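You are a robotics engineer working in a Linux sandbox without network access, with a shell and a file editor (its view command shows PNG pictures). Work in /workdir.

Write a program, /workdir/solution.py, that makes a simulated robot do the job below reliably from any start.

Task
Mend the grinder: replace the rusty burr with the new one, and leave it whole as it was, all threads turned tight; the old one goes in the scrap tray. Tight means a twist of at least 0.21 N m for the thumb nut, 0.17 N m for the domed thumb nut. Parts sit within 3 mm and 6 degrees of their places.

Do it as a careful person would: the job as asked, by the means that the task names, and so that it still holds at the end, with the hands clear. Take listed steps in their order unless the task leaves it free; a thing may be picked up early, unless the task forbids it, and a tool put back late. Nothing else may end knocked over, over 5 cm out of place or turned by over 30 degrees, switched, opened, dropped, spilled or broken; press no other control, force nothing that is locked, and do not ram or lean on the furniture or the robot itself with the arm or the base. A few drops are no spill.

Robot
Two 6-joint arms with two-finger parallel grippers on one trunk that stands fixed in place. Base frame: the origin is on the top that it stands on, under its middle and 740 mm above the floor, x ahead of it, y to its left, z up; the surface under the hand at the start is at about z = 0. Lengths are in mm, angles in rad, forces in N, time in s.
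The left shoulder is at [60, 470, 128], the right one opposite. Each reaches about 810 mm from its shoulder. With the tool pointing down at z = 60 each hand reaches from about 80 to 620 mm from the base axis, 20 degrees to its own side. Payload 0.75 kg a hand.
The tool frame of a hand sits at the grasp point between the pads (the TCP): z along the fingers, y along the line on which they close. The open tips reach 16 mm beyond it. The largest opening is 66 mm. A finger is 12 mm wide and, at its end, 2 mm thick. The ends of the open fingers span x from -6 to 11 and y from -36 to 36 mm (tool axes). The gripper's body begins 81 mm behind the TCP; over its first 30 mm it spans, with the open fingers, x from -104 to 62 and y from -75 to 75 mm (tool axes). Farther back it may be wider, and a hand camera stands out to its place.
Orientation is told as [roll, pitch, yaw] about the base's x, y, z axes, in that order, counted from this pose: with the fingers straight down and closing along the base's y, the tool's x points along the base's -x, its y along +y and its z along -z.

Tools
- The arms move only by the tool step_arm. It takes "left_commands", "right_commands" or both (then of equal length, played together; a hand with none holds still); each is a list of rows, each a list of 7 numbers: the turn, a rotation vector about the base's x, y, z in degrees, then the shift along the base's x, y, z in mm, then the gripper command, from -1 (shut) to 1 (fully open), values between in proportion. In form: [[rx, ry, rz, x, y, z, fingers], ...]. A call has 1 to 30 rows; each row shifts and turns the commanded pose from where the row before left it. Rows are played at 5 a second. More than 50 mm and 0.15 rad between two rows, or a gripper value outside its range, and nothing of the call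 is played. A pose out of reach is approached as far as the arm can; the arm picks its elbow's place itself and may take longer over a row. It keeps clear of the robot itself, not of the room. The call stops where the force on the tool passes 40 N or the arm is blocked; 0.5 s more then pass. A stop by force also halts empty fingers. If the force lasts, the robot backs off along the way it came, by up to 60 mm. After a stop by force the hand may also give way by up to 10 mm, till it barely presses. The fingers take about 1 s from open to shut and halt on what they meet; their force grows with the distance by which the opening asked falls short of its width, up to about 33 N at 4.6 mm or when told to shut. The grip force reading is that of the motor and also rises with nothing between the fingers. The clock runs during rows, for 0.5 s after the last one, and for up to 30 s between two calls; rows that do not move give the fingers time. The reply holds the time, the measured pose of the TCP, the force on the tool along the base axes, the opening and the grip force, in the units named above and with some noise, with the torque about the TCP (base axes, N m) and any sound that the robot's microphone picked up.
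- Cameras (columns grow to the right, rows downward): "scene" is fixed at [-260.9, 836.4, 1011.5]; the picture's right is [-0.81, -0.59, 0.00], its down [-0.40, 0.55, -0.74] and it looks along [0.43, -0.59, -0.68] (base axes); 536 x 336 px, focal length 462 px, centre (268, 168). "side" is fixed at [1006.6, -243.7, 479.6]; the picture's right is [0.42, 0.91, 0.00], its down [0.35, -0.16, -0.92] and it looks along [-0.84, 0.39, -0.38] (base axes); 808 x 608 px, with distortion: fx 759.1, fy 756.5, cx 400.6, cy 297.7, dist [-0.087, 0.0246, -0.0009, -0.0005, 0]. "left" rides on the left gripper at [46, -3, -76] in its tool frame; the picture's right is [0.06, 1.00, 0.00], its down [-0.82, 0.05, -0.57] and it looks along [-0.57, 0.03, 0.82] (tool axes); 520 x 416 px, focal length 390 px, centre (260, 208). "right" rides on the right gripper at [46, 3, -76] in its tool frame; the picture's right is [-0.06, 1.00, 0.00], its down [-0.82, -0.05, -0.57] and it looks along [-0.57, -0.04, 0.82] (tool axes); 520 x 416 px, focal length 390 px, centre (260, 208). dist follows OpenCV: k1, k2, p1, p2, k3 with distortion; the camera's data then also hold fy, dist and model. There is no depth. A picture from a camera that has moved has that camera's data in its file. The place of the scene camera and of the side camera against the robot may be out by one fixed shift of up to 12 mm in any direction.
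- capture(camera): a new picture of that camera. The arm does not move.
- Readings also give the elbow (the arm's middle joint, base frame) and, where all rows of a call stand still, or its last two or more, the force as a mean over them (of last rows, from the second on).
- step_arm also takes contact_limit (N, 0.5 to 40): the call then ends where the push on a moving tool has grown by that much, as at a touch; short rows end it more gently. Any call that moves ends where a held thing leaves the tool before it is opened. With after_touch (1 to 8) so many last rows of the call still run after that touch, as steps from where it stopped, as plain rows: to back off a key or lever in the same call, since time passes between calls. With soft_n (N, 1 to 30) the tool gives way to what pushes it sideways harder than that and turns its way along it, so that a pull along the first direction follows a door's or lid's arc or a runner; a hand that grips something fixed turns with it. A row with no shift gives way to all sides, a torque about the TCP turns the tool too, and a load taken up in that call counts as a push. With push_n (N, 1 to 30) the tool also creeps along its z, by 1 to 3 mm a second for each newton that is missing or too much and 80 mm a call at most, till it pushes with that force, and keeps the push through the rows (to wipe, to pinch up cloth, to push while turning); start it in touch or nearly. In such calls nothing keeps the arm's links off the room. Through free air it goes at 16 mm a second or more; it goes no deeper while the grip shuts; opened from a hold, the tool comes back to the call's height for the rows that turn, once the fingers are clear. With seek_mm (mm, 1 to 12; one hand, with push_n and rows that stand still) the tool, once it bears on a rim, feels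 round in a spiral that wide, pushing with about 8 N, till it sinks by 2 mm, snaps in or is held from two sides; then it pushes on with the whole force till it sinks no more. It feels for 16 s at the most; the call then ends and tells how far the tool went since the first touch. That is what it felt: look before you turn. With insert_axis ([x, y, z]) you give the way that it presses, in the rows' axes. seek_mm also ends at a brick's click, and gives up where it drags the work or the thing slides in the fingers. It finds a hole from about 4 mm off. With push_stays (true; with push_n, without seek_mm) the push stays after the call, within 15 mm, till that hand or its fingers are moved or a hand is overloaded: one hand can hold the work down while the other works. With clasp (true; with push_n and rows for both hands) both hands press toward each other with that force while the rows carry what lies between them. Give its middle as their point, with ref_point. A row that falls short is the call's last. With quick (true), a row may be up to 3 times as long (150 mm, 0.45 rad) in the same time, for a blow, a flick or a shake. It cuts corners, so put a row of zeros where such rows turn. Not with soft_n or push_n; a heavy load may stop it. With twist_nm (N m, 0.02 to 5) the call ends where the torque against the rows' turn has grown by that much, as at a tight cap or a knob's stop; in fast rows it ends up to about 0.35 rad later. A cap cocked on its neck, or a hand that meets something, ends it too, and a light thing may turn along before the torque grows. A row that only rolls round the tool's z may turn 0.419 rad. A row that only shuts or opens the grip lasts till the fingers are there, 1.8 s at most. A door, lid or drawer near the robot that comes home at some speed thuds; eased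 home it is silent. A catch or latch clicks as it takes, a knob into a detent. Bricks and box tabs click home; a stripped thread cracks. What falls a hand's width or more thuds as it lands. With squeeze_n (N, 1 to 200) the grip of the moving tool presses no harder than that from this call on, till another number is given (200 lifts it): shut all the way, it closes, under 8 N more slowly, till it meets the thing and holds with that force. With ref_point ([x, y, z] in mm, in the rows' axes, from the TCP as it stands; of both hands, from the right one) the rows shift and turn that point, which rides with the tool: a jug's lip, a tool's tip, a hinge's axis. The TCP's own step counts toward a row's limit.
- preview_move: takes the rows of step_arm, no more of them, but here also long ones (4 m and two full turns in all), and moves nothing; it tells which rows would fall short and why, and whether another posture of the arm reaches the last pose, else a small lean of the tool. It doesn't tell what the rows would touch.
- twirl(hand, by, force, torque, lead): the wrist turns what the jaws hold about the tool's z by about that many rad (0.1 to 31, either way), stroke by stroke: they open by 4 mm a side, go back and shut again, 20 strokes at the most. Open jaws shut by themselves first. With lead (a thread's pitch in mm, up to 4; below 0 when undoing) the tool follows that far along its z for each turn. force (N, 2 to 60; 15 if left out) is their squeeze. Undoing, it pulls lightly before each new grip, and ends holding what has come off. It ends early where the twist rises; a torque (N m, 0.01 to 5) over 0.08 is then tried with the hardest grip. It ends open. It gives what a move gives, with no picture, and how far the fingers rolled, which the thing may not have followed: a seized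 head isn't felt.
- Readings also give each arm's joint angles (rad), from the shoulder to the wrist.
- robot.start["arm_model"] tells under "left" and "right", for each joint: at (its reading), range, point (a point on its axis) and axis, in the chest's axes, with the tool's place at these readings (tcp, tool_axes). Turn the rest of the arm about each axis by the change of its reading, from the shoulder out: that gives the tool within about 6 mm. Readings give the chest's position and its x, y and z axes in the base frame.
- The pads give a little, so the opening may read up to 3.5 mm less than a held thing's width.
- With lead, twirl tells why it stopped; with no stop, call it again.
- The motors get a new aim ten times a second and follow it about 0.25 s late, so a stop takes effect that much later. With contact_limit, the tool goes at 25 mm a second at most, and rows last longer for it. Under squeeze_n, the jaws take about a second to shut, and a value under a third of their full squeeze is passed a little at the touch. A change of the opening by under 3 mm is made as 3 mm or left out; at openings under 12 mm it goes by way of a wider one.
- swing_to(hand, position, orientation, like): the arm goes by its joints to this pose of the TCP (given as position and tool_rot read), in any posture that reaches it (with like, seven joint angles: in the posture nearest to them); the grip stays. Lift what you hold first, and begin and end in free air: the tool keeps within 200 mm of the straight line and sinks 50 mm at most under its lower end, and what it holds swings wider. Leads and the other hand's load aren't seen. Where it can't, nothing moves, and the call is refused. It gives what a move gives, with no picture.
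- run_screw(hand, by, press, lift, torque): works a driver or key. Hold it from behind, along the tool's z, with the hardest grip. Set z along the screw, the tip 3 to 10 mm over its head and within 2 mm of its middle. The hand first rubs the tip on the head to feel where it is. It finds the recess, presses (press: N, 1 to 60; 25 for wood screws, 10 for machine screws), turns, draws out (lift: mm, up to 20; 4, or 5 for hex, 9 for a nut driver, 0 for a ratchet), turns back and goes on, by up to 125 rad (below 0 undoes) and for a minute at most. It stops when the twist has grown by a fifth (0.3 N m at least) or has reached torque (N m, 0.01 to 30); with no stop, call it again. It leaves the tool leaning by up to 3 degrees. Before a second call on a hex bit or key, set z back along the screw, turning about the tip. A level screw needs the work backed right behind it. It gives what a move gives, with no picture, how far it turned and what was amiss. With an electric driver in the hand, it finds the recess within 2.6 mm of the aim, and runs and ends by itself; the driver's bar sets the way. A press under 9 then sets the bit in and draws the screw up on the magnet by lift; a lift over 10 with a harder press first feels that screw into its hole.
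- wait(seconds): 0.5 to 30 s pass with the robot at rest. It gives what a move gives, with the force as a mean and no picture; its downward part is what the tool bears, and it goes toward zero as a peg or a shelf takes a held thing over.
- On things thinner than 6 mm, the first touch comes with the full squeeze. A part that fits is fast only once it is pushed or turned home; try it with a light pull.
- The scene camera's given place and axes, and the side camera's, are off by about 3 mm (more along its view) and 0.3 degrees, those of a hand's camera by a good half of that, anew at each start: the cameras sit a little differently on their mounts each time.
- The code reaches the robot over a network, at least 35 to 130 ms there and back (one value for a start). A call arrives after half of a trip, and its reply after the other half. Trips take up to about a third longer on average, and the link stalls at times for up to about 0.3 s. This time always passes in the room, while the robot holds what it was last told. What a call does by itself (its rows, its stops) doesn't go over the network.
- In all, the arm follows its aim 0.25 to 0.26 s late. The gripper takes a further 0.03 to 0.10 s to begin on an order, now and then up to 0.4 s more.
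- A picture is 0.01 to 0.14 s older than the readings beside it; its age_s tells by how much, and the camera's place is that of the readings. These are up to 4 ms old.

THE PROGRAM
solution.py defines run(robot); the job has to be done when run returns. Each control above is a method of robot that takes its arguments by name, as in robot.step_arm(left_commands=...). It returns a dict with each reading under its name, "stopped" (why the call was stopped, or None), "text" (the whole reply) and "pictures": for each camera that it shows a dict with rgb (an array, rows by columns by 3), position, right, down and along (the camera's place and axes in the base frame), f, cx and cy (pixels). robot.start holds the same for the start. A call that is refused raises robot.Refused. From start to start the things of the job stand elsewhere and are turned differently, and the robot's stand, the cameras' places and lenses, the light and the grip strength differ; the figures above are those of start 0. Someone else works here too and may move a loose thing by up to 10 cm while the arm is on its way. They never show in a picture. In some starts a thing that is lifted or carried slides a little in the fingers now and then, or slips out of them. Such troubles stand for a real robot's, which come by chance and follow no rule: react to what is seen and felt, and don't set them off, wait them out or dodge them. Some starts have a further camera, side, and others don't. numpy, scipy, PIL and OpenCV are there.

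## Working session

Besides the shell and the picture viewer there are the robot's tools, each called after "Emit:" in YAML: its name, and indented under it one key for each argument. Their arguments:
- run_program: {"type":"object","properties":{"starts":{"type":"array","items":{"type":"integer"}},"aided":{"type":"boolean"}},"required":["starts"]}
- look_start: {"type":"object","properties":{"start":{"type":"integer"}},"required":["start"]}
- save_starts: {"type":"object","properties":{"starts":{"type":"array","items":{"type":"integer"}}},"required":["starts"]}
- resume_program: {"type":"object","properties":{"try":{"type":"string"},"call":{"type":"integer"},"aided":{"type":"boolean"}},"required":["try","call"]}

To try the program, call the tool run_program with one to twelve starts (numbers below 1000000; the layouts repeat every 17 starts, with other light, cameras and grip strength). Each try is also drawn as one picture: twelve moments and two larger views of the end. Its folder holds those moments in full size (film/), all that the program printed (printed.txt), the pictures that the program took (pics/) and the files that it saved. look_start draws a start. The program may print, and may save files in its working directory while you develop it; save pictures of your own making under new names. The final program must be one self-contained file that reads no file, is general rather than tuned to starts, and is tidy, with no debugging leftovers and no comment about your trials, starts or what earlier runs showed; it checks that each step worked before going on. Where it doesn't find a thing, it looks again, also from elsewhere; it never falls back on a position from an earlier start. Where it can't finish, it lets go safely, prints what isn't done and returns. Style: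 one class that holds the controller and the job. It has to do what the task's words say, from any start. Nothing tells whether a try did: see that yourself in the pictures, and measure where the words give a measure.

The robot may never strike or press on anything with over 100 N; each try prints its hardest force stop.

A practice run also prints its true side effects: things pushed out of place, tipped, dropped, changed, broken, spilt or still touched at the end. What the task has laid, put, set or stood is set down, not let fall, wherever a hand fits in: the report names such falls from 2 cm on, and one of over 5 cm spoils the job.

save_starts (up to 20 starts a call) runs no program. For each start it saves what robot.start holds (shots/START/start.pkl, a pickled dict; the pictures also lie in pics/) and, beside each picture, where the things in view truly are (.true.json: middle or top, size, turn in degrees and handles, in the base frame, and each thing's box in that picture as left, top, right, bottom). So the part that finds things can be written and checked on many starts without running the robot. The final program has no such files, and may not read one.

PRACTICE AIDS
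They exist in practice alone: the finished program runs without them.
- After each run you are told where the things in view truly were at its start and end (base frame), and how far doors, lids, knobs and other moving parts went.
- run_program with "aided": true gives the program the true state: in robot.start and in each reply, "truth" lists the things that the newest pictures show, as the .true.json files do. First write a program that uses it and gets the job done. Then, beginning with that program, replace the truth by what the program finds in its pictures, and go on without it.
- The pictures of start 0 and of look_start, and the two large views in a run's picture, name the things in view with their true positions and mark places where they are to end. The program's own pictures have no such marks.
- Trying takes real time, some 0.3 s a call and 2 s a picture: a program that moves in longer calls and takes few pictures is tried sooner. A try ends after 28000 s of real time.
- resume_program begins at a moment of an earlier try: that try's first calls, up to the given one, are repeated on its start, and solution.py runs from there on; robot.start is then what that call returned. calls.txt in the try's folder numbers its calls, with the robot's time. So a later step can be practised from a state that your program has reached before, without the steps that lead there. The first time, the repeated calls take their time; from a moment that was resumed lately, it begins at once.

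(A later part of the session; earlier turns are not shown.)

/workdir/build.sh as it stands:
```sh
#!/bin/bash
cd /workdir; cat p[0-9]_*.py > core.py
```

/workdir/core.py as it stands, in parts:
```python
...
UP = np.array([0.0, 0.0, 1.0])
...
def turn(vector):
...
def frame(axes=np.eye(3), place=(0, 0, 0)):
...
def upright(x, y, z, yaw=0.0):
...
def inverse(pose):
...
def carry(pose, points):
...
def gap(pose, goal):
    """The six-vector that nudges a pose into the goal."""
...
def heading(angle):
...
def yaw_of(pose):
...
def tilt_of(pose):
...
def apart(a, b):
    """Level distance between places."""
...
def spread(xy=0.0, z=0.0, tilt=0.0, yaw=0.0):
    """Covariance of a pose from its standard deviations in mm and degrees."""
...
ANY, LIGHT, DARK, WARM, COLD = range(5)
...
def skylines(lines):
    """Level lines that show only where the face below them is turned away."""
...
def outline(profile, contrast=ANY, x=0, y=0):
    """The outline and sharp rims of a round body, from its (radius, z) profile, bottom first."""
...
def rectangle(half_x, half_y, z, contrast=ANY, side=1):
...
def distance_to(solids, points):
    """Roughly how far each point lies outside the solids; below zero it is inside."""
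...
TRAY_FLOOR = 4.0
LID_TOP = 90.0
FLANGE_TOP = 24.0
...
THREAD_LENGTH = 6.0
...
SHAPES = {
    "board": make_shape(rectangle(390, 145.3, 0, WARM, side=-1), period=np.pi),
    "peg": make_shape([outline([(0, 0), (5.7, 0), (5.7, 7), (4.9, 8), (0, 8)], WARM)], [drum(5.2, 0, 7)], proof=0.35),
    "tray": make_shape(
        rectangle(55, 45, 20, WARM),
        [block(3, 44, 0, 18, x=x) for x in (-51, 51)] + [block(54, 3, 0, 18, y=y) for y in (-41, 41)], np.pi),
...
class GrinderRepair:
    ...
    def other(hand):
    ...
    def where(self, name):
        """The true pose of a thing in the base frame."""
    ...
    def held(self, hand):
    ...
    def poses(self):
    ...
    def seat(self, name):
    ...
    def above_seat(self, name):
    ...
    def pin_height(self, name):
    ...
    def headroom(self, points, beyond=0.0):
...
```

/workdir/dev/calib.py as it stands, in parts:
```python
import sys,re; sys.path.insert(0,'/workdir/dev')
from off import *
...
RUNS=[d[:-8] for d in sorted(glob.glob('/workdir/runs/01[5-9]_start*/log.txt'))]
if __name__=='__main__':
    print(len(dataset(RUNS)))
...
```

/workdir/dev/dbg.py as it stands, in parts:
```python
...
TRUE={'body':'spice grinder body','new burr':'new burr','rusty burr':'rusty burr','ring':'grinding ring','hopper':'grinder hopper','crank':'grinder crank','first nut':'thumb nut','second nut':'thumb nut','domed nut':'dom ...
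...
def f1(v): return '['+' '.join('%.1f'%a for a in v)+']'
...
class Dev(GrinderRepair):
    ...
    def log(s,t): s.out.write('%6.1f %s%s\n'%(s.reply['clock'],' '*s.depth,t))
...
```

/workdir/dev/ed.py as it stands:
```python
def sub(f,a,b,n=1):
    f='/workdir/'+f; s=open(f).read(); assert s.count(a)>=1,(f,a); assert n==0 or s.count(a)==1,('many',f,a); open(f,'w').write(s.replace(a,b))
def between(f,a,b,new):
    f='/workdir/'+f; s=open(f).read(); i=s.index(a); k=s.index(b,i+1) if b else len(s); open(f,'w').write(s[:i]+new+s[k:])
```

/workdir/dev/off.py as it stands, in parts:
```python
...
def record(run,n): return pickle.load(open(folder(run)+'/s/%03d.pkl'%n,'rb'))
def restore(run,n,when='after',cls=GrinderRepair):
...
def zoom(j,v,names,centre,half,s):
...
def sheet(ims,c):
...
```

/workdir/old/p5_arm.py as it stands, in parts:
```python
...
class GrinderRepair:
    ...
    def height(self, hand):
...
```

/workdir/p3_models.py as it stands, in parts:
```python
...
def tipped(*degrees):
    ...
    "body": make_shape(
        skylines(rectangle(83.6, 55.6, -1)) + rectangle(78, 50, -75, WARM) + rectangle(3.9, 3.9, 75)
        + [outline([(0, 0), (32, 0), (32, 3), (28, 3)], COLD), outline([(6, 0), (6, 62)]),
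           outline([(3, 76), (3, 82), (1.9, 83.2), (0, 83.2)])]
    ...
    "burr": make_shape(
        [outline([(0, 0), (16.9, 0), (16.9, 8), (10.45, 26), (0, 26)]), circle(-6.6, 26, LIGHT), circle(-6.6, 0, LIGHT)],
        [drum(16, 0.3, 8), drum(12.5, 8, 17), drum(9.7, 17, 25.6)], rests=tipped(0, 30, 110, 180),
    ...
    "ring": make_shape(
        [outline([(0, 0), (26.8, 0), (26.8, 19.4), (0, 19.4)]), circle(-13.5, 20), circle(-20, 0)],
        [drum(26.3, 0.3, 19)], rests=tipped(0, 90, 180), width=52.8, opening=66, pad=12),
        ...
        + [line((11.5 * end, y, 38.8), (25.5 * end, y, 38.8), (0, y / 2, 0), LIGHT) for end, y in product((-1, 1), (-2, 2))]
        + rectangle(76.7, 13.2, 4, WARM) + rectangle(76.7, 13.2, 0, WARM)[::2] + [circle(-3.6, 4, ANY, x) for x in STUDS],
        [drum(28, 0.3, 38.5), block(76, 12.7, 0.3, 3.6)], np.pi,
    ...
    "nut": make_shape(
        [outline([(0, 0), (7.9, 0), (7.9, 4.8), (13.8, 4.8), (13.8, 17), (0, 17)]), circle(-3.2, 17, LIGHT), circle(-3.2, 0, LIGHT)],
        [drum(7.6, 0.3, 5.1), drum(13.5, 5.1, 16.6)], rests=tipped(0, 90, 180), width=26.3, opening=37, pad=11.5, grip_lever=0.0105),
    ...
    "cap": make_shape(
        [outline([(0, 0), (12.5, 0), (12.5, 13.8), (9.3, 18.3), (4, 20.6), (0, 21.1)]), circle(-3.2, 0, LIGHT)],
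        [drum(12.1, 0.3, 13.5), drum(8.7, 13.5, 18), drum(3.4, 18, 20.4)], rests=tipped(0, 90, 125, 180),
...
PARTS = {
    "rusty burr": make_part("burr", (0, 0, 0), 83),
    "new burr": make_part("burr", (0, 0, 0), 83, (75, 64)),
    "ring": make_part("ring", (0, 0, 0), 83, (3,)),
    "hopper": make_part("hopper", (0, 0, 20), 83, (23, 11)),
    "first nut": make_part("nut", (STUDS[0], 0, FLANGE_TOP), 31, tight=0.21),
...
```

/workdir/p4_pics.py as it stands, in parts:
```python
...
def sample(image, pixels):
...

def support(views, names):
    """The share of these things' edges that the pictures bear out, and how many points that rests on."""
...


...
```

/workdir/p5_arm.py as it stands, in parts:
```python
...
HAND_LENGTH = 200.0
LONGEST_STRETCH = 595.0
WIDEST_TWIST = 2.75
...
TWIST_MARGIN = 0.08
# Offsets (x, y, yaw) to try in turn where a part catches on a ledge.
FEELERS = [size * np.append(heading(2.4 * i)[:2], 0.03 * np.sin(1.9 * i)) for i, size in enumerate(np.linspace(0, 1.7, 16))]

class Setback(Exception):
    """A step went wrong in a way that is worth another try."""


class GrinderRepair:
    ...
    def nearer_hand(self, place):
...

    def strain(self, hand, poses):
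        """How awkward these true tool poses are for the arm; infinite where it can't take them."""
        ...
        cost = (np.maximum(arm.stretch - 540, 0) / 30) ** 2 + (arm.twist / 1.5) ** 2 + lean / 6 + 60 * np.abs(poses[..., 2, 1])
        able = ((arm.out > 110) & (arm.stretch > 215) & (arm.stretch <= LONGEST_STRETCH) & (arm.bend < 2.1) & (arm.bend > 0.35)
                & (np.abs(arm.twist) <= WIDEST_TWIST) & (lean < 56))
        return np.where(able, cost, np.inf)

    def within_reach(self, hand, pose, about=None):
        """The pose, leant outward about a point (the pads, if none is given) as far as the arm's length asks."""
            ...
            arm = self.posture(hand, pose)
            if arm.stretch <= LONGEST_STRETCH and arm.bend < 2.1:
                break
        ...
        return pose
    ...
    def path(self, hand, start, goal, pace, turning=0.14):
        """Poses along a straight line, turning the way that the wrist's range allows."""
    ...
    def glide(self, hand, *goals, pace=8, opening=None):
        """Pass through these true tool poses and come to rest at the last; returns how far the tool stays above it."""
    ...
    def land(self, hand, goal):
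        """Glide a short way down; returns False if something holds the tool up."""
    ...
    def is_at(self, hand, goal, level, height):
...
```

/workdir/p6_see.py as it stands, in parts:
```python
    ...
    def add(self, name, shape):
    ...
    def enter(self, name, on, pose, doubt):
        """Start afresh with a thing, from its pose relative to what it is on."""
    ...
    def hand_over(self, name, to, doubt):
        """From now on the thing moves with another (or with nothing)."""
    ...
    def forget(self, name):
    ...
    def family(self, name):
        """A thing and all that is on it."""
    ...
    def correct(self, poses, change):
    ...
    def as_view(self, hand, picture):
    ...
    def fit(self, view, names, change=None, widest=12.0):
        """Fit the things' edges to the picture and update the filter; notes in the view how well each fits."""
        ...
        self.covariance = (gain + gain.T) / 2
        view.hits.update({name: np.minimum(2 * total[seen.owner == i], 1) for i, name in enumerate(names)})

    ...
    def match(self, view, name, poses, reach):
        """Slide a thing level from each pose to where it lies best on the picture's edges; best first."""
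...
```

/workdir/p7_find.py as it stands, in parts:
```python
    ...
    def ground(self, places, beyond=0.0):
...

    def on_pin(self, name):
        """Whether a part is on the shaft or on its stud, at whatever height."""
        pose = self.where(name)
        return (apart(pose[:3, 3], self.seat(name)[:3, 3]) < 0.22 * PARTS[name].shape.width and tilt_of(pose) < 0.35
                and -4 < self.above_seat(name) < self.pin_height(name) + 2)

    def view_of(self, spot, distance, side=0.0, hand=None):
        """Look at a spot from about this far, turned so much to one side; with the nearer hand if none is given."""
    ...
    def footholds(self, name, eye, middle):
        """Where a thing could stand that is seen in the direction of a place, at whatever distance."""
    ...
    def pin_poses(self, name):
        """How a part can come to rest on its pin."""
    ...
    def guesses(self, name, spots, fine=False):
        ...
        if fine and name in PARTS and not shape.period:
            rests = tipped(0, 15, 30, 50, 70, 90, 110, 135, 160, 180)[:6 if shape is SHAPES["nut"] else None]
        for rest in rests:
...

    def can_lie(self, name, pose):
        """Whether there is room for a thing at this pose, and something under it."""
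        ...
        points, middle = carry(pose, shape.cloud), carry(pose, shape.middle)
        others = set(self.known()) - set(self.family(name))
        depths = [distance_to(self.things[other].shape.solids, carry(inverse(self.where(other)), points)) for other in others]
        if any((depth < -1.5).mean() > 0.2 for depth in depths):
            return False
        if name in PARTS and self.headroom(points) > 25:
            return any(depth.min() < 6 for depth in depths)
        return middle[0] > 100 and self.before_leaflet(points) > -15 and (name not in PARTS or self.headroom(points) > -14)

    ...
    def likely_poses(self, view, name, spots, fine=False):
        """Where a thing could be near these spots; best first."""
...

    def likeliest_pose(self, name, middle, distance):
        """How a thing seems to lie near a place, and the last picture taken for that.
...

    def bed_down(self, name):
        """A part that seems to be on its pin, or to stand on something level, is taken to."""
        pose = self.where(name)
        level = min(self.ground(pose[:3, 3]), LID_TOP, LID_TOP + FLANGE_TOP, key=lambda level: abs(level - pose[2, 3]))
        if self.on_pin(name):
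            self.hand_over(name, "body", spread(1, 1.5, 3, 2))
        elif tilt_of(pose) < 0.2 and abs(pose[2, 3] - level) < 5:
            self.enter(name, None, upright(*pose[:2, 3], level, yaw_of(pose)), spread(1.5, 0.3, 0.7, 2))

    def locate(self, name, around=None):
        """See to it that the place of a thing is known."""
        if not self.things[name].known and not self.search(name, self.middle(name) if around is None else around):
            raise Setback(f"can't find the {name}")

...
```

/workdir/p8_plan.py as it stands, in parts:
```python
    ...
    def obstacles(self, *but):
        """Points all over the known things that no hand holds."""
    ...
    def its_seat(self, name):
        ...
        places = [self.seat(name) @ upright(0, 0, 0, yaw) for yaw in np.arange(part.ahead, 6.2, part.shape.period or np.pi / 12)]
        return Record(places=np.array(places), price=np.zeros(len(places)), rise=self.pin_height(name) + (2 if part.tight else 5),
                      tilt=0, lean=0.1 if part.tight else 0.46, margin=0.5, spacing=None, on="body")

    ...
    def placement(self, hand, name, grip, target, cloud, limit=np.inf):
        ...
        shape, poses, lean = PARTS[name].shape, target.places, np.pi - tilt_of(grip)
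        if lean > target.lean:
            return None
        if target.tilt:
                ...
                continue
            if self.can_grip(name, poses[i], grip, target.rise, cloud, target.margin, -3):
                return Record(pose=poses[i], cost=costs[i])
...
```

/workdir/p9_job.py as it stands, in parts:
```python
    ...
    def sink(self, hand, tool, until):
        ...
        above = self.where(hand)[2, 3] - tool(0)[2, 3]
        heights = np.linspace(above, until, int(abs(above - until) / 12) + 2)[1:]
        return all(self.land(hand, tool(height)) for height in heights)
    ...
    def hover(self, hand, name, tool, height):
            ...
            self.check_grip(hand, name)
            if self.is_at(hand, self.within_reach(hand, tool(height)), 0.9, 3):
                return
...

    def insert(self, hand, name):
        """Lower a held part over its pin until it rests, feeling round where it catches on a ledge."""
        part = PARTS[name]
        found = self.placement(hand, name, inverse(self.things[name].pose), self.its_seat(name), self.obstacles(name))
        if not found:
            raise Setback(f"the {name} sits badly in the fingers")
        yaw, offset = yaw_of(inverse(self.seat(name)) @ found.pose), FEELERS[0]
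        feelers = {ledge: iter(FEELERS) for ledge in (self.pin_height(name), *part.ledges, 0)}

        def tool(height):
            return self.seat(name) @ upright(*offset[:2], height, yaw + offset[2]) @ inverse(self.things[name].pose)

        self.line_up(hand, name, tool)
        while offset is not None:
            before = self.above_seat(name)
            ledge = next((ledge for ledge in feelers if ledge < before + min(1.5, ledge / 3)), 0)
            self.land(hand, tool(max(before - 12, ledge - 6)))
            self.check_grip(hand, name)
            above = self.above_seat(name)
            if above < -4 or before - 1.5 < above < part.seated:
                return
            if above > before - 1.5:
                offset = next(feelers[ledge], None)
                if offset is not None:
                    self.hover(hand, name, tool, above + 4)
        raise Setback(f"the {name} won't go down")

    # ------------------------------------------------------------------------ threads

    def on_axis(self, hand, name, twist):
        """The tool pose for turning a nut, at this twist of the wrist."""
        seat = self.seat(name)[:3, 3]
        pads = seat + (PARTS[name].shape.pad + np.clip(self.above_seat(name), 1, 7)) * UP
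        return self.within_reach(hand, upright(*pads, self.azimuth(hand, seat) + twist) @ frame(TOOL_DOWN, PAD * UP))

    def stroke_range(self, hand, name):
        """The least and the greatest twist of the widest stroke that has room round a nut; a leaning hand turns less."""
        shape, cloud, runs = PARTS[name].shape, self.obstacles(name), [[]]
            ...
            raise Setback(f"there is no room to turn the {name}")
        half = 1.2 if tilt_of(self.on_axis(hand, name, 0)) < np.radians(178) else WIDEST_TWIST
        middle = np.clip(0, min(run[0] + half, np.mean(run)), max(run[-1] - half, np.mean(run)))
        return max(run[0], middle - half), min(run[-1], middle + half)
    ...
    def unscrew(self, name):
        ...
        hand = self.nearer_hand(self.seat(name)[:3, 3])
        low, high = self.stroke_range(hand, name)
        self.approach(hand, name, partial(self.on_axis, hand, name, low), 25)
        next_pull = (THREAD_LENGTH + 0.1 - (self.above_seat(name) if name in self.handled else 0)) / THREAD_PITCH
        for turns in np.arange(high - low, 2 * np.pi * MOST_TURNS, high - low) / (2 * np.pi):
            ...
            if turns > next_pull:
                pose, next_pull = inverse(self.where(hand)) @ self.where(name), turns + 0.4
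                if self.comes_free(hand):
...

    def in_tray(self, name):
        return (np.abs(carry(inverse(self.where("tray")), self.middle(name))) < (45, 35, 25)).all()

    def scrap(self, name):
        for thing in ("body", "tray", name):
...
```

```bash
cd /workdir && mkdir -p old/v6 && cp p*.py old/v6/ && cat > /tmp/e1.py <<'E'
import sys; sys.path.insert(0,'/workdir/dev')
from ed import *
f='p3_models.py'
sub(f,"skylines(rectangle(83.6, 55.6, -1)) + rectangle(78, 50, -75, WARM)","skylines(rectangle(83.85, 55.4, -0.9)) + rectangle(77.8, 50, -75, WARM)")
sub(f,"[outline([(0, 0), (32, 0), (32, 3), (28, 3)], COLD), outline([(6, 0), (6, 62)]),","[outline([(0, 0), (32.25, 0), (32.25, 3.1), (28, 3.1)], COLD), outline([(6.1, 0), (6.1, 62)]),")
sub(f,"(16.9, 0), (16.9, 8), (10.45, 26)","(17.3, 0), (17.3, 8), (10.6, 26)")
sub(f,"(26.8, 0), (26.8, 19.4)","(26.85, 0), (26.85, 19.4)")
sub(f,"rectangle(76.7, 13.2, 4, WARM) + rectangle(76.7, 13.2, 0, WARM)","rectangle(77, 13.1, 4, WARM) + rectangle(77, 13.1, 0, WARM)")
sub(f,"(13.8, 4.8), (13.8, 17)","(14.05, 4.8), (14.05, 17)")
sub(f,"(12.5, 0), (12.5, 13.8), (9.3, 18.3), (4, 20.6)","(12.65, 0), (12.65, 13.8), (9.4, 18.3), (4, 20.6)")

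f='p5_arm.py'
sub(f,"LONGEST_STRETCH = 595.0","LONGEST_STRETCH = 584.0")
between(f,"# Offsets (x, y, yaw) to try","\n\nclass Setback","""# Offsets (ahead of the hand, to its side, yaw) to try in turn where a part catches on a ledge.
FEELERS = np.array([(0.85 * i ** 0.5 * np.cos(2.4 * i), 0.6 * i ** 0.5 * np.sin(2.4 * i), 0.03 * np.sin(1.9 * i)) for i in range(20)])
""")
sub(f,'''    def strain(self, hand, poses):''','''    def leeway(self, hand):
        """How much of its reserve of reach and room a hand may use; it is kept for a load that shifts in the fingers."""
        return 1.0 if self.held(hand) else 0.0

    def strain(self, hand, poses):''')
sub(f,'''        able = ((arm.out > 110) & (arm.stretch > 215) & (arm.stretch <= LONGEST_STRETCH) & (arm.bend < 2.1) & (arm.bend > 0.35)
                & (np.abs(arm.twist) <= WIDEST_TWIST) & (lean < 56))
        return np.where(able, cost, np.inf)''','''        more = self.leeway(hand)
        able = ((arm.out > 110) & (arm.stretch > 215) & (arm.stretch <= LONGEST_STRETCH + 10 * more) & (arm.bend < 2.1)
                & (arm.bend > 0.35 - 0.1 * more) & (np.abs(arm.twist) <= WIDEST_TWIST + 0.1 * more) & (lean < 56 + 6 * more))
        return np.where(able, cost, np.inf)''')
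sub(f,"if arm.stretch <= LONGEST_STRETCH and arm.bend < 2.1:","if arm.stretch <= LONGEST_STRETCH + 10 * self.leeway(hand) and arm.bend < 2.1:")

f='p8_plan.py'
sub(f,'''        return Record(places=np.array(places), price=np.zeros(len(places)), rise=self.pin_height(name) + (2 if part.tight else 5),
                      tilt=0, lean=0.1 if part.tight else 0.46, margin=0.5, spacing=None, on="body")''','''        lean = self.lean_at(self.nearer_hand(self.seat(name)[:3, 3]), name) + 0.1 if part.tight else 0.46
        return Record(places=np.array(places), price=np.zeros(len(places)), rise=self.pin_height(name) + (2 if part.tight else 5),
                      tilt=0, lean=lean, margin=0.5, spacing=None, on="body")''')
sub(f,'''        if lean > target.lean:
            return None''','''        if lean > target.lean + 0.1 * self.leeway(hand):
            return None''')
sub(f,"if self.can_grip(name, poses[i], grip, target.rise, cloud, target.margin, -3):","if self.can_grip(name, poses[i], grip, target.rise, cloud, target.margin - 2 * self.leeway(hand), -3):")

f='p9_job.py'
sub(f,"int(abs(above - until) / 12) + 2)[1:]","int(abs(above - until) / 7.5) + 2)[1:]")
between(f,"    def insert(self, hand, name):","    # ------------------------------------------------------------------------ threads",'''    def insert(self, hand, name):
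        """Lower a held part over its pin until it rests, feeling round where it catches on a ledge."""
        part = PARTS[name]
        found = self.placement(hand, name, inverse(self.things[name].pose), self.its_seat(name), self.obstacles(name))
        if not found:
            raise Setback(f"the {name} sits badly in the fingers")
        yaw, offset = yaw_of(inverse(self.seat(name)) @ found.pose), np.zeros(3)

        def tool(height):
            place = frame(place=(*offset[:2], height)) @ self.seat(name) @ upright(0, 0, 0, yaw + offset[2])
            return place @ inverse(self.things[name].pose)

        steps = np.diff(FEELERS, axis=0) @ turn(-yaw_of(tool(0)) * UP)
        feelers = {ledge: iter(steps) for ledge in (self.pin_height(name), *part.ledges, 0)}
        self.line_up(hand, name, tool)
        lowest = self.above_seat(name)
        while True:
            ledge = next((ledge for ledge in feelers if ledge < lowest + min(1.5, ledge / 3)), 0)
            self.land(hand, tool(max(lowest - 10, ledge - 6)))
            self.check_grip(hand, name)
            above = self.above_seat(name)
            if above < -4 or lowest - 1.5 < above < part.seated:
                return
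            if above < lowest - 1.5:
                lowest = above
                if above < min(part.ledges) - 2:
                    offset[:2] += 0.8 * gap(tool(above), self.where(hand))[:2]
                continue
            step = next(feelers[ledge], None)
            if step is None:
                raise Setback(f"the {name} won't go down")
            offset += step
            self.glide(hand, self.within_reach(hand, tool(above + 4)))

''')
sub(f,"self.is_at(hand, self.within_reach(hand, tool(height)), 0.9, 3)","self.is_at(hand, self.within_reach(hand, tool(height)), 0.9, 4)")
sub(f,'''    def stroke_range(self, hand, name):
        """The least and the greatest twist of the widest stroke that has room round a nut; a leaning hand turns less."""''','''    def lean_at(self, hand, name):
        """How far the hand has to lean to reach a nut."""
        return np.pi - tilt_of(self.on_axis(hand, name, 0))

    def stroke_range(self, hand, name, half=WIDEST_TWIST):
        """The least and the greatest twist of the widest stroke that has room round a nut; a leaning hand turns less."""''')
sub(f,'''        half = 1.2 if tilt_of(self.on_axis(hand, name, 0)) < np.radians(178) else WIDEST_TWIST
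''','''        if self.lean_at(hand, name) > 0.035:
            half = min(half, np.arcsin(min(0.09 / self.lean_at(hand, name), 0.93)))
''')
sub(f,"pose, next_pull = inverse(self.where(hand)) @ self.where(name), turns + 0.4","pose, next_pull = inverse(self.where(hand)) @ self.where(name), turns + 0.25")
E
python3 /tmp/e1.py && ./build.sh && grep -n "catch_thread\|comes_free\|stroke_range" runs/018_start{2,4,5,10,3}/log.txt | grep -v "> stroke_range\|> comes" | cut -c1-110 | head -70
```

```text
runs/018_start2/log.txt:158: 145.7  < stroke_range = (-2.75,2.75)
runs/018_start2/log.txt:202: 232.8  < comes_free = True
runs/018_start2/log.txt:269: 311.2  < stroke_range = (-2.14,-0.39)
runs/018_start2/log.txt:371: 442.3  < comes_free = True
runs/018_start2/log.txt:398: 462.8  < stroke_range = (-2.49,-0.57)
runs/018_start2/log.txt:497: 591.0  < comes_free = False
runs/018_start2/log.txt:511: 608.5  < comes_free = True
runs/018_start2/log.txt:1145:1177.8 > catch_thread(left, first nut)
runs/018_start2/log.txt:1147:1177.8  < stroke_range = (-2.49,-0.57)
runs/018_start2/log.txt:1176:1206.7  < comes_free = False
runs/018_start2/log.txt:1179:1206.7  < stroke_range = (-2.75,0.39)
runs/018_start2/log.txt:1287:1362.9 > catch_thread(left, second nut)
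runs/018_start2/log.txt:1289:1362.9  < stroke_range = (-2.14,-0.31)
runs/018_start2/log.txt:1314:1388.0  < comes_free = False
runs/018_start2/log.txt:1317:1388.0  < stroke_range = (-2.75,2.75)
runs/018_start2/log.txt:1447:1576.0 > catch_thread(left, domed nut)
runs/018_start2/log.txt:1449:1576.0  < stroke_range = (-2.75,2.75)
runs/018_start2/log.txt:1471:1624.7  < comes_free = False
runs/018_start2/log.txt:1474:1624.7  < stroke_range = (-2.75,2.75)
runs/018_start4/log.txt:154: 136.9  < stroke_range = (-2.75,2.75)
runs/018_start4/log.txt:199: 231.3  < comes_free = True
runs/018_start4/log.txt:268: 322.2  < stroke_range = (-1.09,1.31)
runs/018_start4/log.txt:362: 467.9  < comes_free = False
runs/018_start4/log.txt:380: 497.1  < comes_free = True
runs/018_start4/log.txt:404: 516.6  < stroke_range = (-1.35,0.57)
runs/018_start4/log.txt:502: 647.3  < comes_free = True
runs/018_start4/log.txt:1060:1213.2 > catch_thread(left, first nut)
runs/018_start4/log.txt:1062:1213.2  < stroke_range = (-1.44,0.48)
runs/018_start4/log.txt:1083:1240.0  < comes_free = False
runs/018_start4/log.txt:1086:1240.0  < stroke_range = (-2.75,1.44)
runs/018_start4/log.txt:1178:1385.9 > catch_thread(right, second nut)
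runs/018_start4/log.txt:1180:1385.9  < stroke_range = (-0.92,1.48)
runs/018_start4/log.txt:1205:1427.0  < comes_free = True
runs/018_start4/log.txt:1236:1464.4  < comes_free = True
runs/018_start4/log.txt:1254:1498.7  < comes_free = True
runs/018_start4/log.txt:1287:1541.1  < comes_free = False
runs/018_start4/log.txt:1290:1541.1  < stroke_range = (-2.75,2.75)
runs/018_start4/log.txt:1431:1769.7 > catch_thread(left, domed nut)
runs/018_start4/log.txt:1433:1769.7  < stroke_range = (-2.75,2.75)
runs/018_start4/log.txt:1457:1819.2  < comes_free = False
runs/018_start4/log.txt:1460:1819.2  < stroke_range = (-2.75,2.75)
runs/018_start5/log.txt:152: 141.4  < stroke_range = (-2.75,2.75)
runs/018_start5/log.txt:197: 230.5  < comes_free = True
runs/018_start5/log.txt:262: 297.1  < stroke_range = (-1.53,0.22)
runs/018_start5/log.txt:366: 435.4  < comes_free = False
runs/018_start5/log.txt:380: 455.0  < comes_free = True
runs/018_start5/log.txt:404: 482.4  < stroke_range = (-1.79,0.13)
runs/018_start5/log.txt:499: 608.2  < comes_free = True
runs/018_start5/log.txt:1024:1172.2 > catch_thread(left, first nut)
runs/018_start5/log.txt:1026:1172.2  < stroke_range = (-1.79,0.13)
runs/018_start5/log.txt:1045:1197.2  < comes_free = False
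runs/018_start5/log.txt:1048:1197.2  < stroke_range = (-2.75,1.09)
runs/018_start5/log.txt:1158:1365.8 > catch_thread(left, second nut)
runs/018_start5/log.txt:1160:1365.8  < stroke_range = (-1.53,0.31)
runs/018_start5/log.txt:1182:1407.5  < comes_free = False
runs/018_start5/log.txt:1185:1407.5  < stroke_range = (-2.75,2.75)
runs/018_start5/log.txt:1320:1590.6 > catch_thread(left, domed nut)
runs/018_start5/log.txt:1322:1590.6  < stroke_range = (-2.75,2.75)
runs/018_start5/log.txt:1342:1626.5  < comes_free = False
runs/018_start5/log.txt:1345:1626.5  < stroke_range = (-2.75,2.75)
runs/018_start10/log.txt:151: 140.5  < stroke_range = (-2.75,2.75)
runs/018_start10/log.txt:197: 233.9  < comes_free = True
runs/018_start10/log.txt:263: 308.2  < stroke_range = (-0.31,1.62)
runs/018_start10/log.txt:361: 433.4  < comes_free = True
runs/018_start10/log.txt:385: 453.1  < stroke_range = (-1.44,0.48)
runs/018_start10/log.txt:484: 594.1  < comes_free = True
runs/018_start10/log.txt:933:1143.1 > catch_thread(left, first nut)
runs/018_start10/log.txt:935:1143.1  < stroke_range = (-1.44,0.48)
runs/018_start10/log.txt:954:1175.9  < comes_free = False
runs/018_start10/log.txt:957:1175.9  < stroke_range = (-2.40,1.44)
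```

```bash
cd /workdir && cat > /tmp/e2.py <<'E'
import sys; sys.path.insert(0,'/workdir/dev')
from ed import *
f='p9_job.py'
sub(f,"next_pull = (THREAD_LENGTH + 0.1 - (","next_pull = (THREAD_LENGTH - (")
sub(f,"turns + 0.25","turns + 0.2")
sub(f,'''        low, high = self.stroke_range(hand, name)
        twists =''','''        low, high = self.stroke_range(hand, name, 0.9 if tilt_of(self.things[name].pose) < np.radians(176.5) else WIDEST_TWIST)
        twists =''')

f='p4_pics.py'
sub(f,'''def support(views, names):''','''def distinct(guesses, shape, most):
    """The best guesses that aren't much like a better one."""
    marks, kept = shape.middle + 20 * np.array([-UP, UP, heading(0) * bool(shape.period)]), []
    for guess in sorted(guesses, key=score, reverse=True):
        if all(np.linalg.norm(carry(guess.pose, marks) - carry(other.pose, marks), axis=1).max() > 7 for other in kept):
            kept.append(guess)
    return kept[:most]


def support(views, names):''')

f='p6_see.py'
sub(f,'''        view.hits.update({name: np.minimum(2 * total[seen.owner == i], 1) for i, name in enumerate(names)})''','''        telling = sample(view.unexplained, seen.pixels[None])[0] > 0.5
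        view.hits.update({name: np.minimum(2 * total[telling & (seen.owner == i)], 1) for i, name in enumerate(names)})''')

f='p7_find.py'
sub(f,"rests = tipped(0, 15, 30, 50, 70, 90, 110, 135, 160, 180)[:6 if shape is SHAPES[\"nut\"] else None]","rests = tipped(0, 15, 30, 50, 70, 90, 110, 125, 145, 165, 180)")
between(f,"    def likeliest_pose(","    def bed_down(",'''    def weigh(self, name, pose, views):
        """Fit a guess to earlier pictures; its score is how many more of its edge points they bear out than not."""
        reply, before, covariance = self.reply, self.poses(), self.covariance
        self.covariance = covariance.copy()
        self.enter(name, None, pose, spread(3, 6, 10, 10))
        for view in views + views[:-1]:
            self.reply, view.hits[name] = view.reply, ()
            self.enter(view.hand, None, view.error, spread(0.8, 0.8, 0.1, 0.2))
            self.fit(view, [name], widest=6)
        pose, (share, count) = self.where(name), support(views, [name])
        self.reply, self.covariance = reply, covariance
        self.correct(before, np.zeros(len(covariance)))
        self.forget(name)
        return Record(pose=pose, share=share, score=(share - 0.45) * count * (1.15 if self.fits_pin(name, pose) else 1))

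    def likeliest_pose(self, name, middle, distance):
        """How a thing seems to lie near a place, and the last picture taken for that.

        One picture leaves the distance and the tilt of a dropped part open, so its guesses are weighed in three.
        """
        shape, views, found = self.things[name].shape, [], []
        for side in (0, 1.1, -1.1):
            view = self.view_of(middle, distance, side)
            if not view:
                break
            view.reply, view.error = self.reply, self.things[view.hand].pose
            views.append(view)
            spots = self.footholds(name, self.where(view.hand + " camera")[:3, 3], middle)
            fresh = distinct([guess for spot in spots for guess in self.likely_poses(view, name, [spot], fine=True)], shape, 12)
            if name not in self.handled:
                return (fresh[0].pose if fresh else None), view
            if apart(middle, self.seat(name)[:3, 3]) < 30 + shape.size:
                fresh += distinct(self.match(view, name, self.pin_poses(name), 4), shape, 3)
            weighed = [self.weigh(name, guess.pose, views) for guess in found + fresh]
            found = distinct([guess for guess in weighed if guess.score > 0 and self.can_lie(name, guess.pose)], shape, 8)
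            if not found:
                break
            middle = carry(found[0].pose, shape.middle)
        return (found[0].pose, views[-1]) if found and found[0].score > 12 else (None, None)

    def examine(self, name, middle, proof):
        """Look at a place closely from three sides; if that share of a thing's edges shows, it is known from then on."""
        distance = 160 + self.things[name].shape.size
        pose, view = self.likeliest_pose(name, middle, distance)
        if pose is None:
            return False
        self.enter(name, None, pose, spread(2, 2.5, 4, 4) if name in self.handled else spread(4, 0, 0, 4))
        for member in self.family(name):
            self.things[member].known = True
        self.fit(view, self.family(name), widest=6)
        views = [view]
        for side in (0,) if name in self.handled else (0.9, -0.9):
            if support(views, self.family(name))[0] > proof - 0.15:
                views += filter(None, [self.view_of(self.middle(name), distance, side)])
        if support(views, self.family(name))[0] < proof or not self.can_lie(name, self.where(name)):
            self.forget(name)
            return False
        if name in PARTS:
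            self.bed_down(name)
        return True

''')
sub(f,'''    def on_pin(self, name):
        """Whether a part is on the shaft or on its stud, at whatever height."""
        pose = self.where(name)
        return (apart(pose[:3, 3], self.seat(name)[:3, 3]) < 0.22 * PARTS[name].shape.width and tilt_of(pose) < 0.35
                and -4 < self.above_seat(name) < self.pin_height(name) + 2)
''','''    def fits_pin(self, name, pose):
        """Whether a part at this pose is on the shaft or on its stud, at whatever height."""
        miss = gap(self.seat(name), pose)
        return np.hypot(*miss[:2]) < 0.22 * PARTS[name].shape.width and tilt_of(pose) < 0.35 and -4 < miss[2] < self.pin_height(name) + 2

    def on_pin(self, name):
        return self.fits_pin(name, self.where(name))
''')
sub(f,'''        self.enter(name, None, pose, spread(2, 2.5, 4, 4) if name in self.handled else spread(4, 0, 0, 4))''','''        self.enter(name, None, pose, spread(3, 3, 5, 5) if name in PARTS else spread(4, 0, 0, 4))''')
between(f,"    def bed_down(","    def locate(",'''    def bed_down(self, name):
        """A part that seems to be on its pin, or to stand free on something level, is taken to."""
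        pose, shape = self.where(name), PARTS[name].shape
        floor = self.ground(pose[:3, 3]) + TRAY_FLOOR * self.in_tray(name)
        level = min(floor, LID_TOP, LID_TOP + FLANGE_TOP, key=lambda level: abs(level - pose[2, 3]))
        standing = upright(*pose[:2, 3], level, yaw_of(pose))
        if self.on_pin(name):
            self.hand_over(name, "body", spread(1, 1.5, 3, 2))
        elif tilt_of(pose) < 0.2 and abs(pose[2, 3] - level) < 5 and all(
                gaps.min() > 1.5 for gaps in self.gaps(name, carry(standing, shape.cloud[shape.cloud[:, 2] > 2]))):
            self.enter(name, None, standing, spread(1.5, 0.3, 0.7, 2))

''')
sub(f,'''    def can_lie(self, name, pose):''','''    def gaps(self, name, points):
        """How far these points of a thing lie outside each other thing that is known."""
        others = set(self.known()) - set(self.family(name))
        return [distance_to(self.things[other].shape.solids, carry(inverse(self.where(other)), points)) for other in others]

    def can_lie(self, name, pose):''')
sub(f,'''        others = set(self.known()) - set(self.family(name))
        depths = [distance_to(self.things[other].shape.solids, carry(inverse(self.where(other)), points)) for other in others]
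        if any((depth < -1.5).mean() > 0.2 for depth in depths):
            return False
        if name in PARTS and self.headroom(points) > 25:
            return any(depth.min() < 6 for depth in depths)
''','''        gaps = self.gaps(name, points)
        if any((others < -1.5).mean() > 0.2 for others in gaps):
            return False
        if name in PARTS and self.headroom(points) > 25:
            return any(others.min() < 6 for others in gaps)
''')
sub(f,'''    def view_of(self, spot''','''    def in_tray(self, name):
        return self.things["tray"].known and (np.abs(carry(inverse(self.where("tray")), self.middle(name))) < (45, 35, 27)).all()

    def view_of(self, spot''')
sub('p9_job.py','''    def in_tray(self, name):
        return (np.abs(carry(inverse(self.where("tray")), self.middle(name))) < (45, 35, 25)).all()

''','')
E
python3 /tmp/e2.py && ./build.sh
cat > dev/exam.py <<'E'
"""replay recorded examine calls with the present code"""
import sys,re; sys.path.insert(0,'/workdir/dev')
from off import *
from multiprocessing import Pool
def cases(pattern):
    out=[]
    for f in sorted(glob.glob('/workdir/runs/%s/log.txt'%pattern)):
        L=open(f).read(); L=L[L.find('==== step 1 '):]
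        for m in re.finditer(r'> examine\((.*?), \[(.*?)\], (.*?)\)\n(.*?)< examine = (\w+)',L,re.S):
            ns=[int(a) for a in re.findall(r' #(\d+) ',m[4])]
            if m[1] in PARTS and ns: out.append((f.split('/')[-2],m[1],np.array(m[2].split(),float),float(m[3]),ns,m[5]))
    return out
class Replay(GrinderRepair):
    def view_of(s,spot,distance,side=0,hand=None):
        if not s.ns: return None
        r=record(s.rn,s.ns.pop(0)); snap=r['before']; s.reply=snap['reply']; t=s.things[s.name]; keep=(t.on,t.pose,t.known); c=s.covariance[t.slot,t.slot].copy()
        for name,(on,pose,known) in snap['things'].items():
            u=s.things[name]; u.on,u.pose,u.known=on,pose.copy(),known
        s.covariance=snap['cov'].astype(float); s.enter(s.name,keep[0],keep[1],c); t.known=keep[2]
        v=s.as_view(r['hand'],r['picture']); s.fit(v,s.known()); s.truths+=r['truth'] or []; s.last=v; return v
    def weigh(s,name,pose,views):
        g=super().weigh(name,pose,views); s.weighed.append((len(views),g)); return g
def work(c):
    run,name,mid,proof,ns,old=c; j,v=restore(run,ns[0],'before',Replay); j.rn,j.ns,j.name,j.truths,j.weighed=run,list(ns),name,[],[]; j.handled.add(name)
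    t0=time.process_time(); ok=j.examine(name,mid,proof); t0=time.process_time()-t0
    others=[j.middle(n) for n in PARTS if n!=name and TRUE[n]==TRUE[name] and j.things[n].known]
    T=[t for t in j.truths if t['name']==TRUE[name] and all(np.linalg.norm(o-t['centre'])>10 for o in others)]; t=min(T,key=lambda t:np.linalg.norm(t['centre']-mid)) if T else None
    s='%-12s %-10s #%d+%d old %-5s new %-5s %4.1fs '%(run,name,ns[0],len(ns),old,ok,t0)
    s+='true d%.0f z%.0f t%.0f | '%(apart(t['centre'],mid),t['centre'][2],t.get('tilt',0)) if t else 'not in view | '
    if j.weighed:
        k=j.weighed[-1][0]
        for g in distinct([g for n,g in j.weighed if n==k],PARTS[name].shape,3):
            m=carry(g.pose,PARTS[name].shape.middle); s+='%dv %.0f/%.2f e%.0f t%.0f%s; '%(k,g.score,g.share,np.linalg.norm(m-t['centre']) if t else -1,np.degrees(tilt_of(g.pose)),'' if j.can_lie(name,g.pose) else 'X')
    if ok: s+=' => e%s t%.0f'%(f1(j.middle(name)-t['centre']) if t else '?',np.degrees(tilt_of(j.where(name))))
    return s
if __name__=='__main__':
    C=[c for p in sys.argv[1:] for c in cases(p)]; print(len(C))
    with Pool(2) as pool:
        for s in pool.imap(work,C): print(s,flush=True)
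E
time python3 dev/exam.py '018*' 2>&1 | cut -c1-220
```

```text
49
018_start0   ring       #157+5 old True  new True   6.5s true d4 z22 t0 | 3v 170/0.87 e6 t2; 3v 102/0.72 e10 t16; 3v 60/0.57 e6 t177;  => e[4.2 2.9 -0.4] t0
018_start0   first nut  #217+5 old True  new True  10.0s true d6 z21 t180 | 3v 143/0.94 e4 t179; 3v 84/0.76 e5 t159; 3v 63/0.81 e6 t1;  => e[3.1 2.7 -0.4] t179
018_start1   second nut #83+4 old False new False 10.6s true d99 z15 t144 | 3v -5/0.32 e132 t96; 3v -8/0.38 e123 t58; 3v -13/0.35 e129 t103; 
018_start1   second nut #88+5 old True  new True   8.9s true d2 z15 t144 | 3v 135/0.92 e3 t144; 3v 66/0.78 e5 t36; 3v 55/0.76 e7 t35;  => e[2.8 -1.6 -2.4] t144
018_start11  domed nut  #34+5 old True  new True   9.3s true d3 z24 t125 | 3v 92/0.89 e4 t124; 3v 44/0.69 e8 t89; 3v 42/0.76 e7 t50;  => e[5.3 -2.5 2.8] t123
018_start11  second nut #72+5 old True  new False  2.4s true d187 z21 t0 | 1v -0/0.45 e212 t34; 1v -1/0.27 e214 t89; 1v -2/0.25 e211 t33; 
018_start13  first nut  #99+5 old False new True  11.5s true d0 z99 t180 | 3v 138/0.91 e1 t179; 3v 64/0.82 e6 t1; 3v 49/0.71 e5 t17;  => e[0.3 0.7 -0.1] t180
018_start13  first nut  #104+3 old False new True  10.0s true d44 z99 t180 | 3v 177/0.95 e1 t179; 3v 57/0.71 e5 t2; 3v 21/0.56 e5 t22;  => e[1.5 1.3 1.4] t180
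018_start13  first nut  #107+3 old False new False  2.0s true d40 z99 t180 | 1v -2/0.43 e51 t84; 1v -13/0.13 e57 t11; 1v -14/0.36 e50 t70; 
018_start13  first nut  #111+3 old False new False 11.4s true d73 z99 t180 | 3v 110/0.91 e1 t179; 3v 25/0.59 e3 t150; 3v 16/0.57 e5 t7; 
018_start13  first nut  #116+5 old True  new False  2.3s true d114 z99 t180 | 1v -0/0.00 e113 t149; 1v -0/0.00 e69 t32; 1v -0/0.00 e113 t165; 
018_start2   new burr   #143+5 old True  new True   7.9s true d4 z25 t0 | 3v 98/0.79 e3 t2; 3v 53/0.64 e6 t13; 3v 38/0.59 e4 t13;  => e[-3.0 -3.0 -0.0] t0
018_start2   new burr   #154+5 old True  new True   6.6s true d4 z25 t0 | 3v 104/0.81 e4 t0; 3v 13/0.50 e5 t29; 3v 11/0.49 e5 t19;  => e[-3.2 -3.5 -0.1] t0
018_start2   rusty burr #294+5 old True  new True   7.7s true d3 z29 t0 | 3v 137/0.92 e5 t0; 3v 65/0.66 e17 t161X; 3v 63/0.71 e16 t164;  => e[-4.7 -1.2 -0.0] t0
018_start3   second nut #48+4 old True  new True  11.6s true d2 z122 t0 | 3v 116/0.96 e2 t1; 3v 43/0.68 e7 t18; 3v 40/0.67 e8 t18;  => e[1.6 -0.7 0.0] t0
018_start4   rusty burr #131+3 old False new False  3.2s true d124 z29 t0 | 2v -10/0.33 e124 t71; 2v -13/0.32 e125 t49; 2v -17/0.26 e129 t13X; 
018_start4   rusty burr #134+5 old True  new False  0.3s true d8 z29 t0 | 
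018_start5   ring       #160+5 old True  new True   6.0s true d2 z22 t0 | 3v 176/0.90 e3 t1; 3v 106/0.74 e7 t10; 3v 76/0.61 e3 t179;  => e[2.3 -2.0 -0.4] t0
018_start6   domed nut  #37+5 old False new False  6.6s true d6 z23 t0 | 3v 16/0.58 e9 t16; 3v 14/0.54 e4 t70; 3v 11/0.55 e8 t24; 
018_start6   domed nut  #42+1 old False new False  1.3s true d64 z23 t0 | 1v -1/0.44 e46 t91; 1v -6/0.10 e107 t126; 
018_start6   domed nut  #44+3 old False new False  2.4s true d101 z23 t0 | 1v -0/0.00 e128 t50; 1v -0/0.00 e126 t14; 1v -0/0.00 e127 t50; 
018_start6   domed nut  #47+4 old False new False  6.2s true d200 z23 t0 | 3v 4/0.57 e169 t99; 3v 2/0.52 e176 t66; 3v 2/0.50 e175 t127; 
018_start6   domed nut  #55+1 old False new False  2.9s true d264 z23 t0 | 1v -0/0.00 e213 t143; 1v -0/0.00 e213 t69; 1v -0/0.00 e214 t29; 
018_start6   domed nut  #65+4 old False new False  6.1s true d277 z23 t0 | 3v 18/0.59 e273 t105; 3v 16/0.58 e272 t106; 3v 15/0.59 e278 t55; 
018_start6   domed nut  #70+3 old False new False 10.7s true d223 z23 t0 | 3v -0/0.00 e109 t50; 3v -0/0.00 e54 t145; 3v -0/0.00 e104 t126; 
018_start6   domed nut  #73+3 old False new False  0.3s true d395 z23 t0 | 
018_start6   domed nut  #76+3 old False new False  1.1s true d375 z23 t0 | 1v -2/0.41 e379 t53; 1v -3/0.38 e381 t90; 1v -5/0.29 e381 t16; 
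018_start6   domed nut  #80+3 old False new False  2.7s true d371 z23 t0 | 2v -10/0.33 e366 t64; 2v -10/0.35 e368 t103; 2v -12/0.30 e377 t87; 
018_start6   domed nut  #83+3 old False new False  2.5s true d250 z23 t0 | 2v -1/0.43 e244 t15; 2v -2/0.41 e245 t76; 2v -3/0.42 e246 t70; 
018_start6   domed nut  #96+3 old False new False  5.8s true d599 z23 t0 | 3v 8/0.50 e595 t73X; 3v -2/0.44 e591 t74; 3v -7/0.40 e591 t9; 
018_start6   domed nut  #103+5 old True  new True   7.5s true d7 z23 t0 | 3v 18/0.61 e9 t7; 3v 17/0.59 e8 t30; 3v 16/0.59 e4 t40;  => e[5.5 6.2 -0.6] t0
018_start6   crank      #114+5 old False new False 13.0s true d174 z30 t0 | 3v 9/0.48 e175 t117; 3v 6/0.50 e195 t8X; 3v 2/0.46 e181 t5; 
018_start6   crank      #119+3 old False new False 12.5s true d285 z30 t0 | 2v -9/0.06 e262 t92; 2v -13/0.37 e270 t168; 2v -17/0.35 e296 t162; 
018_start6   crank      #122+3 old False new False  3.3s true d164 z30 t0 | 1v -0/0.44 e294 t3; 1v -2/0.37 e290 t7; 1v -5/0.26 e298 t8; 
018_start6   crank      #126+3 old False new False  7.1s true d260 z30 t0 | 2v -12/0.37 e230 t88; 2v -29/0.26 e258 t91; 2v -34/0.27 e256 t91; 
018_start6   crank      #129+4 old False new False  4.8s true d197 z30 t0 | 1v -4/0.35 e199 t87; 1v -8/0.41 e198 t96; 1v -17/0.13 e199 t88; 
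018_start6   crank      #134+5 old True  new True  10.1s true d5 z30 t0 | 3v 152/0.87 e6 t2; 3v 10/0.49 e21 t3; 3v 8/0.47 e23 t97;  => e[3.4 3.1 -0.1] t0
018_start6   second nut #164+5 old True  new True   8.4s true d7 z21 t0 | 3v 90/0.93 e7 t5; 3v 85/0.92 e10 t20; 3v 72/0.84 e7 t14;  => e[6.4 2.3 -0.5] t0
018_start6   ring       #217+5 old True  new True   6.5s true d6 z22 t0 | 3v 177/0.89 e7 t1; 3v 145/0.84 e11 t12; 3v 101/0.72 e8 t18;  => e[6.7 0.8 -0.4] t0
018_start6   rusty burr #234+5 old True  new True   7.5s true d11 z29 t0 | 3v 138/0.93 e9 t0; 3v 57/0.66 e10 t161; 3v 56/0.67 e17 t159;  => e[8.7 0.4 -0.1] t0
018_start6   new burr   #245+5 old True  new True   7.7s true d6 z25 t0 | 3v 124/0.88 e6 t1; 3v 77/0.72 e6 t7; 3v 48/0.63 e7 t14;  => e[5.7 2.2 -0.1] t0
018_start6   hopper     #294+5 old True  new True   8.2s true d6 z32 t0 | 3v 424/0.98 e7 t1; 3v 60/0.53 e7 t1; 3v 59/0.52 e6 t1;  => e[6.0 3.3 -0.6] t0
018_start6   hopper     #301+5 old True  new True   7.5s true d5 z32 t0 | 3v 418/0.98 e5 t0; 3v 74/0.55 e6 t1; 3v 66/0.53 e5 t0;  => e[5.2 1.8 -0.6] t0
018_start6   crank      #408+4 old False new False  5.1s true d115 z30 t0 | 2v 18/0.59 e75 t91X; 2v 15/0.56 e100 t94X; 2v 8/0.50 e86 t89X; 
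018_start6   crank      #412+5 old False new False 11.5s true d73 z30 t0 | 3v 30/0.68 e90 t70; 3v 23/0.58 e74 t2; 3v 18/0.55 e72 t3; 
018_start6   crank      #417+5 old True  new True   8.9s true d6 z30 t0 | 3v 141/0.85 e7 t2; 3v 10/0.48 e18 t89; 3v -3/0.44 e13 t95;  => e[5.9 0.4 -0.1] t0
018_start9   crank      #41+3 old False new True  10.9s true d69 z24 t80 | 3v 81/0.76 e7 t82; 3v 29/0.54 e74 t104; 3v 25/0.56 e20 t98;  => e[-3.3 -7.2 3.0] t82
018_start9   crank      #44+5 old True  new False 10.1s true d5 z24 t80 | 3v 65/0.62 e9 t70; 3v 51/0.58 e9 t105; 3v 20/0.51 e16 t100; 
018_start9   new burr   #144+5 old True  new True   7.4s true d7 z28 t10 | 3v 135/0.94 e4 t11; 3v 85/0.81 e9 t2; 3v 56/0.66 e8 t33;  => e[-2.4 -3.6 0.0] t11
real	3m8.716s
user	5m33.347s
sys	0m2.202s
```

```bash
cd /workdir && cat > /tmp/t.py <<'E'
import sys; sys.path.insert(0,'/workdir/dev')
from off import *
ims=[]
for run,ns,name in (('018_start6',(37,38,39),'domed nut'),('018_start4',(134,135,136),'rusty burr'),('018_start9',(44,45,46),'crank')):
    for n in ns:
        j,v=restore(run,n,'after'); t=[t for t in v.truth if t['name']==TRUE[name]][0]
        j.things[name].known=False
        ims.append(zoom(j,v,j.known(),np.array(t['centre'],float),(110,85),2))
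sheet(ims,3)
E
python3 /tmp/t.py; grep -n "examine(rusty burr" -A12 runs/018_start4/log.txt | cut -c1-200 | tail -24
```

```text
718- 904.2     > go_home(left)
719- 904.2     #131 r arm[-7.9 2.6 5.8][1.0 0.5 3.5] board:111/0.72 tray:110/0.45 body:262/0.59 hopper:20/0.41 first_nut:20/0.28 second_nut:23/0.39 domed_nut:5/0.38  ERR body[-0.3 -9.3 0.0] y-0.8; hop
720- 910.7     . r17 [256.4 -87.8 112.8] y63 l0 F[3.7 7.2 1.4] T-0.01 w66.0  miss[-0.8 -1.7 -3.9][-0.2 0.1 0.0]
721- 910.7   match rusty burr n=130 reach 44 0.6s: 0.24[266.5 -63.5 28.7] 0.24[263.9 -63.0 28.7] 0.23[264.4 -70.3 27.5]
722- 910.7   match rusty burr n=60 reach 6 0.1s: 0.29[267.2 -63.9 28.7] 0.29[263.9 -63.0 28.7] 0.26[265.1 -62.6 28.7]
723- 910.7   > view_of([263.6 -66.9 31.3], 180.40, 1.10)
724- 910.7    > travel(right, [274.8 -82.1 123.0], 66.00)
725- 910.7     > go_home(left)
726- 910.7     #132 r arm[-6.2 4.1 0.7][1.2 0.7 3.2] board:18/0.81 tray:35/0.86 body:98/0.80 ring:63/0.87 second_nut:83/0.81 crank:84/0.69 domed_nut:41/0.33  ERR body[-1.3 -6.5 0.0] y-0.4; ring[-2.5 -
727- 915.8     . r18 [273.3 -81.0 121.3] y126 l0 F[1.1 1.6 -0.5] T0.02 w66.0  miss[-1.4 1.2 -1.7][-0.1 -0.1 -0.1]
--
759: 922.4  > examine(rusty burr, [318.7 -187.8 24.9], 0.66)
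760- 922.4   > view_of([318.7 -187.8 24.9], 180.40)
761- 922.4    > travel(right, [305.9 -201.7 116.7], 66.00)
762- 922.4     > go_home(left)
763- 922.4     #134 r arm[-7.7 4.1 0.3][1.4 0.3 4.0] board:65/0.91 tray:42/0.25 body:114/0.59 second_nut:82/0.74 crank:23/0.72 rusty_burr:102/0.44  ERR body[-1.6 -5.6 0.0] y-0.2; crank[-4.3 -5.6 -0.4]
764- 926.7     . r16 [303.9 -203.1 121.0] y48 l0 F[-3.5 -4.5 -3.0] T0.05 w66.0  miss[-2.0 -1.4 4.3][0.2 -0.3 0.0]
765- 926.7   match rusty burr n=130 reach 44 0.6s: 0.44[317.6 -183.8 24.9] 0.40[317.4 -187.8 28.7] 0.38[314.5 -187.1 27.5]
766- 926.7   match rusty burr n=60 reach 6 0.1s: 0.44[317.6 -183.8 24.9] 0.40[314.5 -187.1 27.5] 0.39[317.4 -187.8 28.7]
767- 926.7   > view_of([317.6 -183.8 24.9], 180.40, 1.10)
768- 926.7    > travel(right, [324.4 -201.5 116.7], 66.00)
769- 926.7     > go_home(left)
770- 926.7     #135 r arm[-7.5 3.7 1.2][0.8 0.4 3.0] board:53/0.91 tray:127/0.86 body:34/0.65  ERR body[-1.4 -5.4 0.0] y-0.2; tray[-5.4 -5.4 -0.7] y-0.1 t0/0
771- 932.1     . r19 [324.4 -202.5 115.9] y111 l0 F[-0.2 -0.5 -0.8] T0.01 w66.0  miss[0.0 -1.1 -0.8][-0.1 0.3 -0.1]
```

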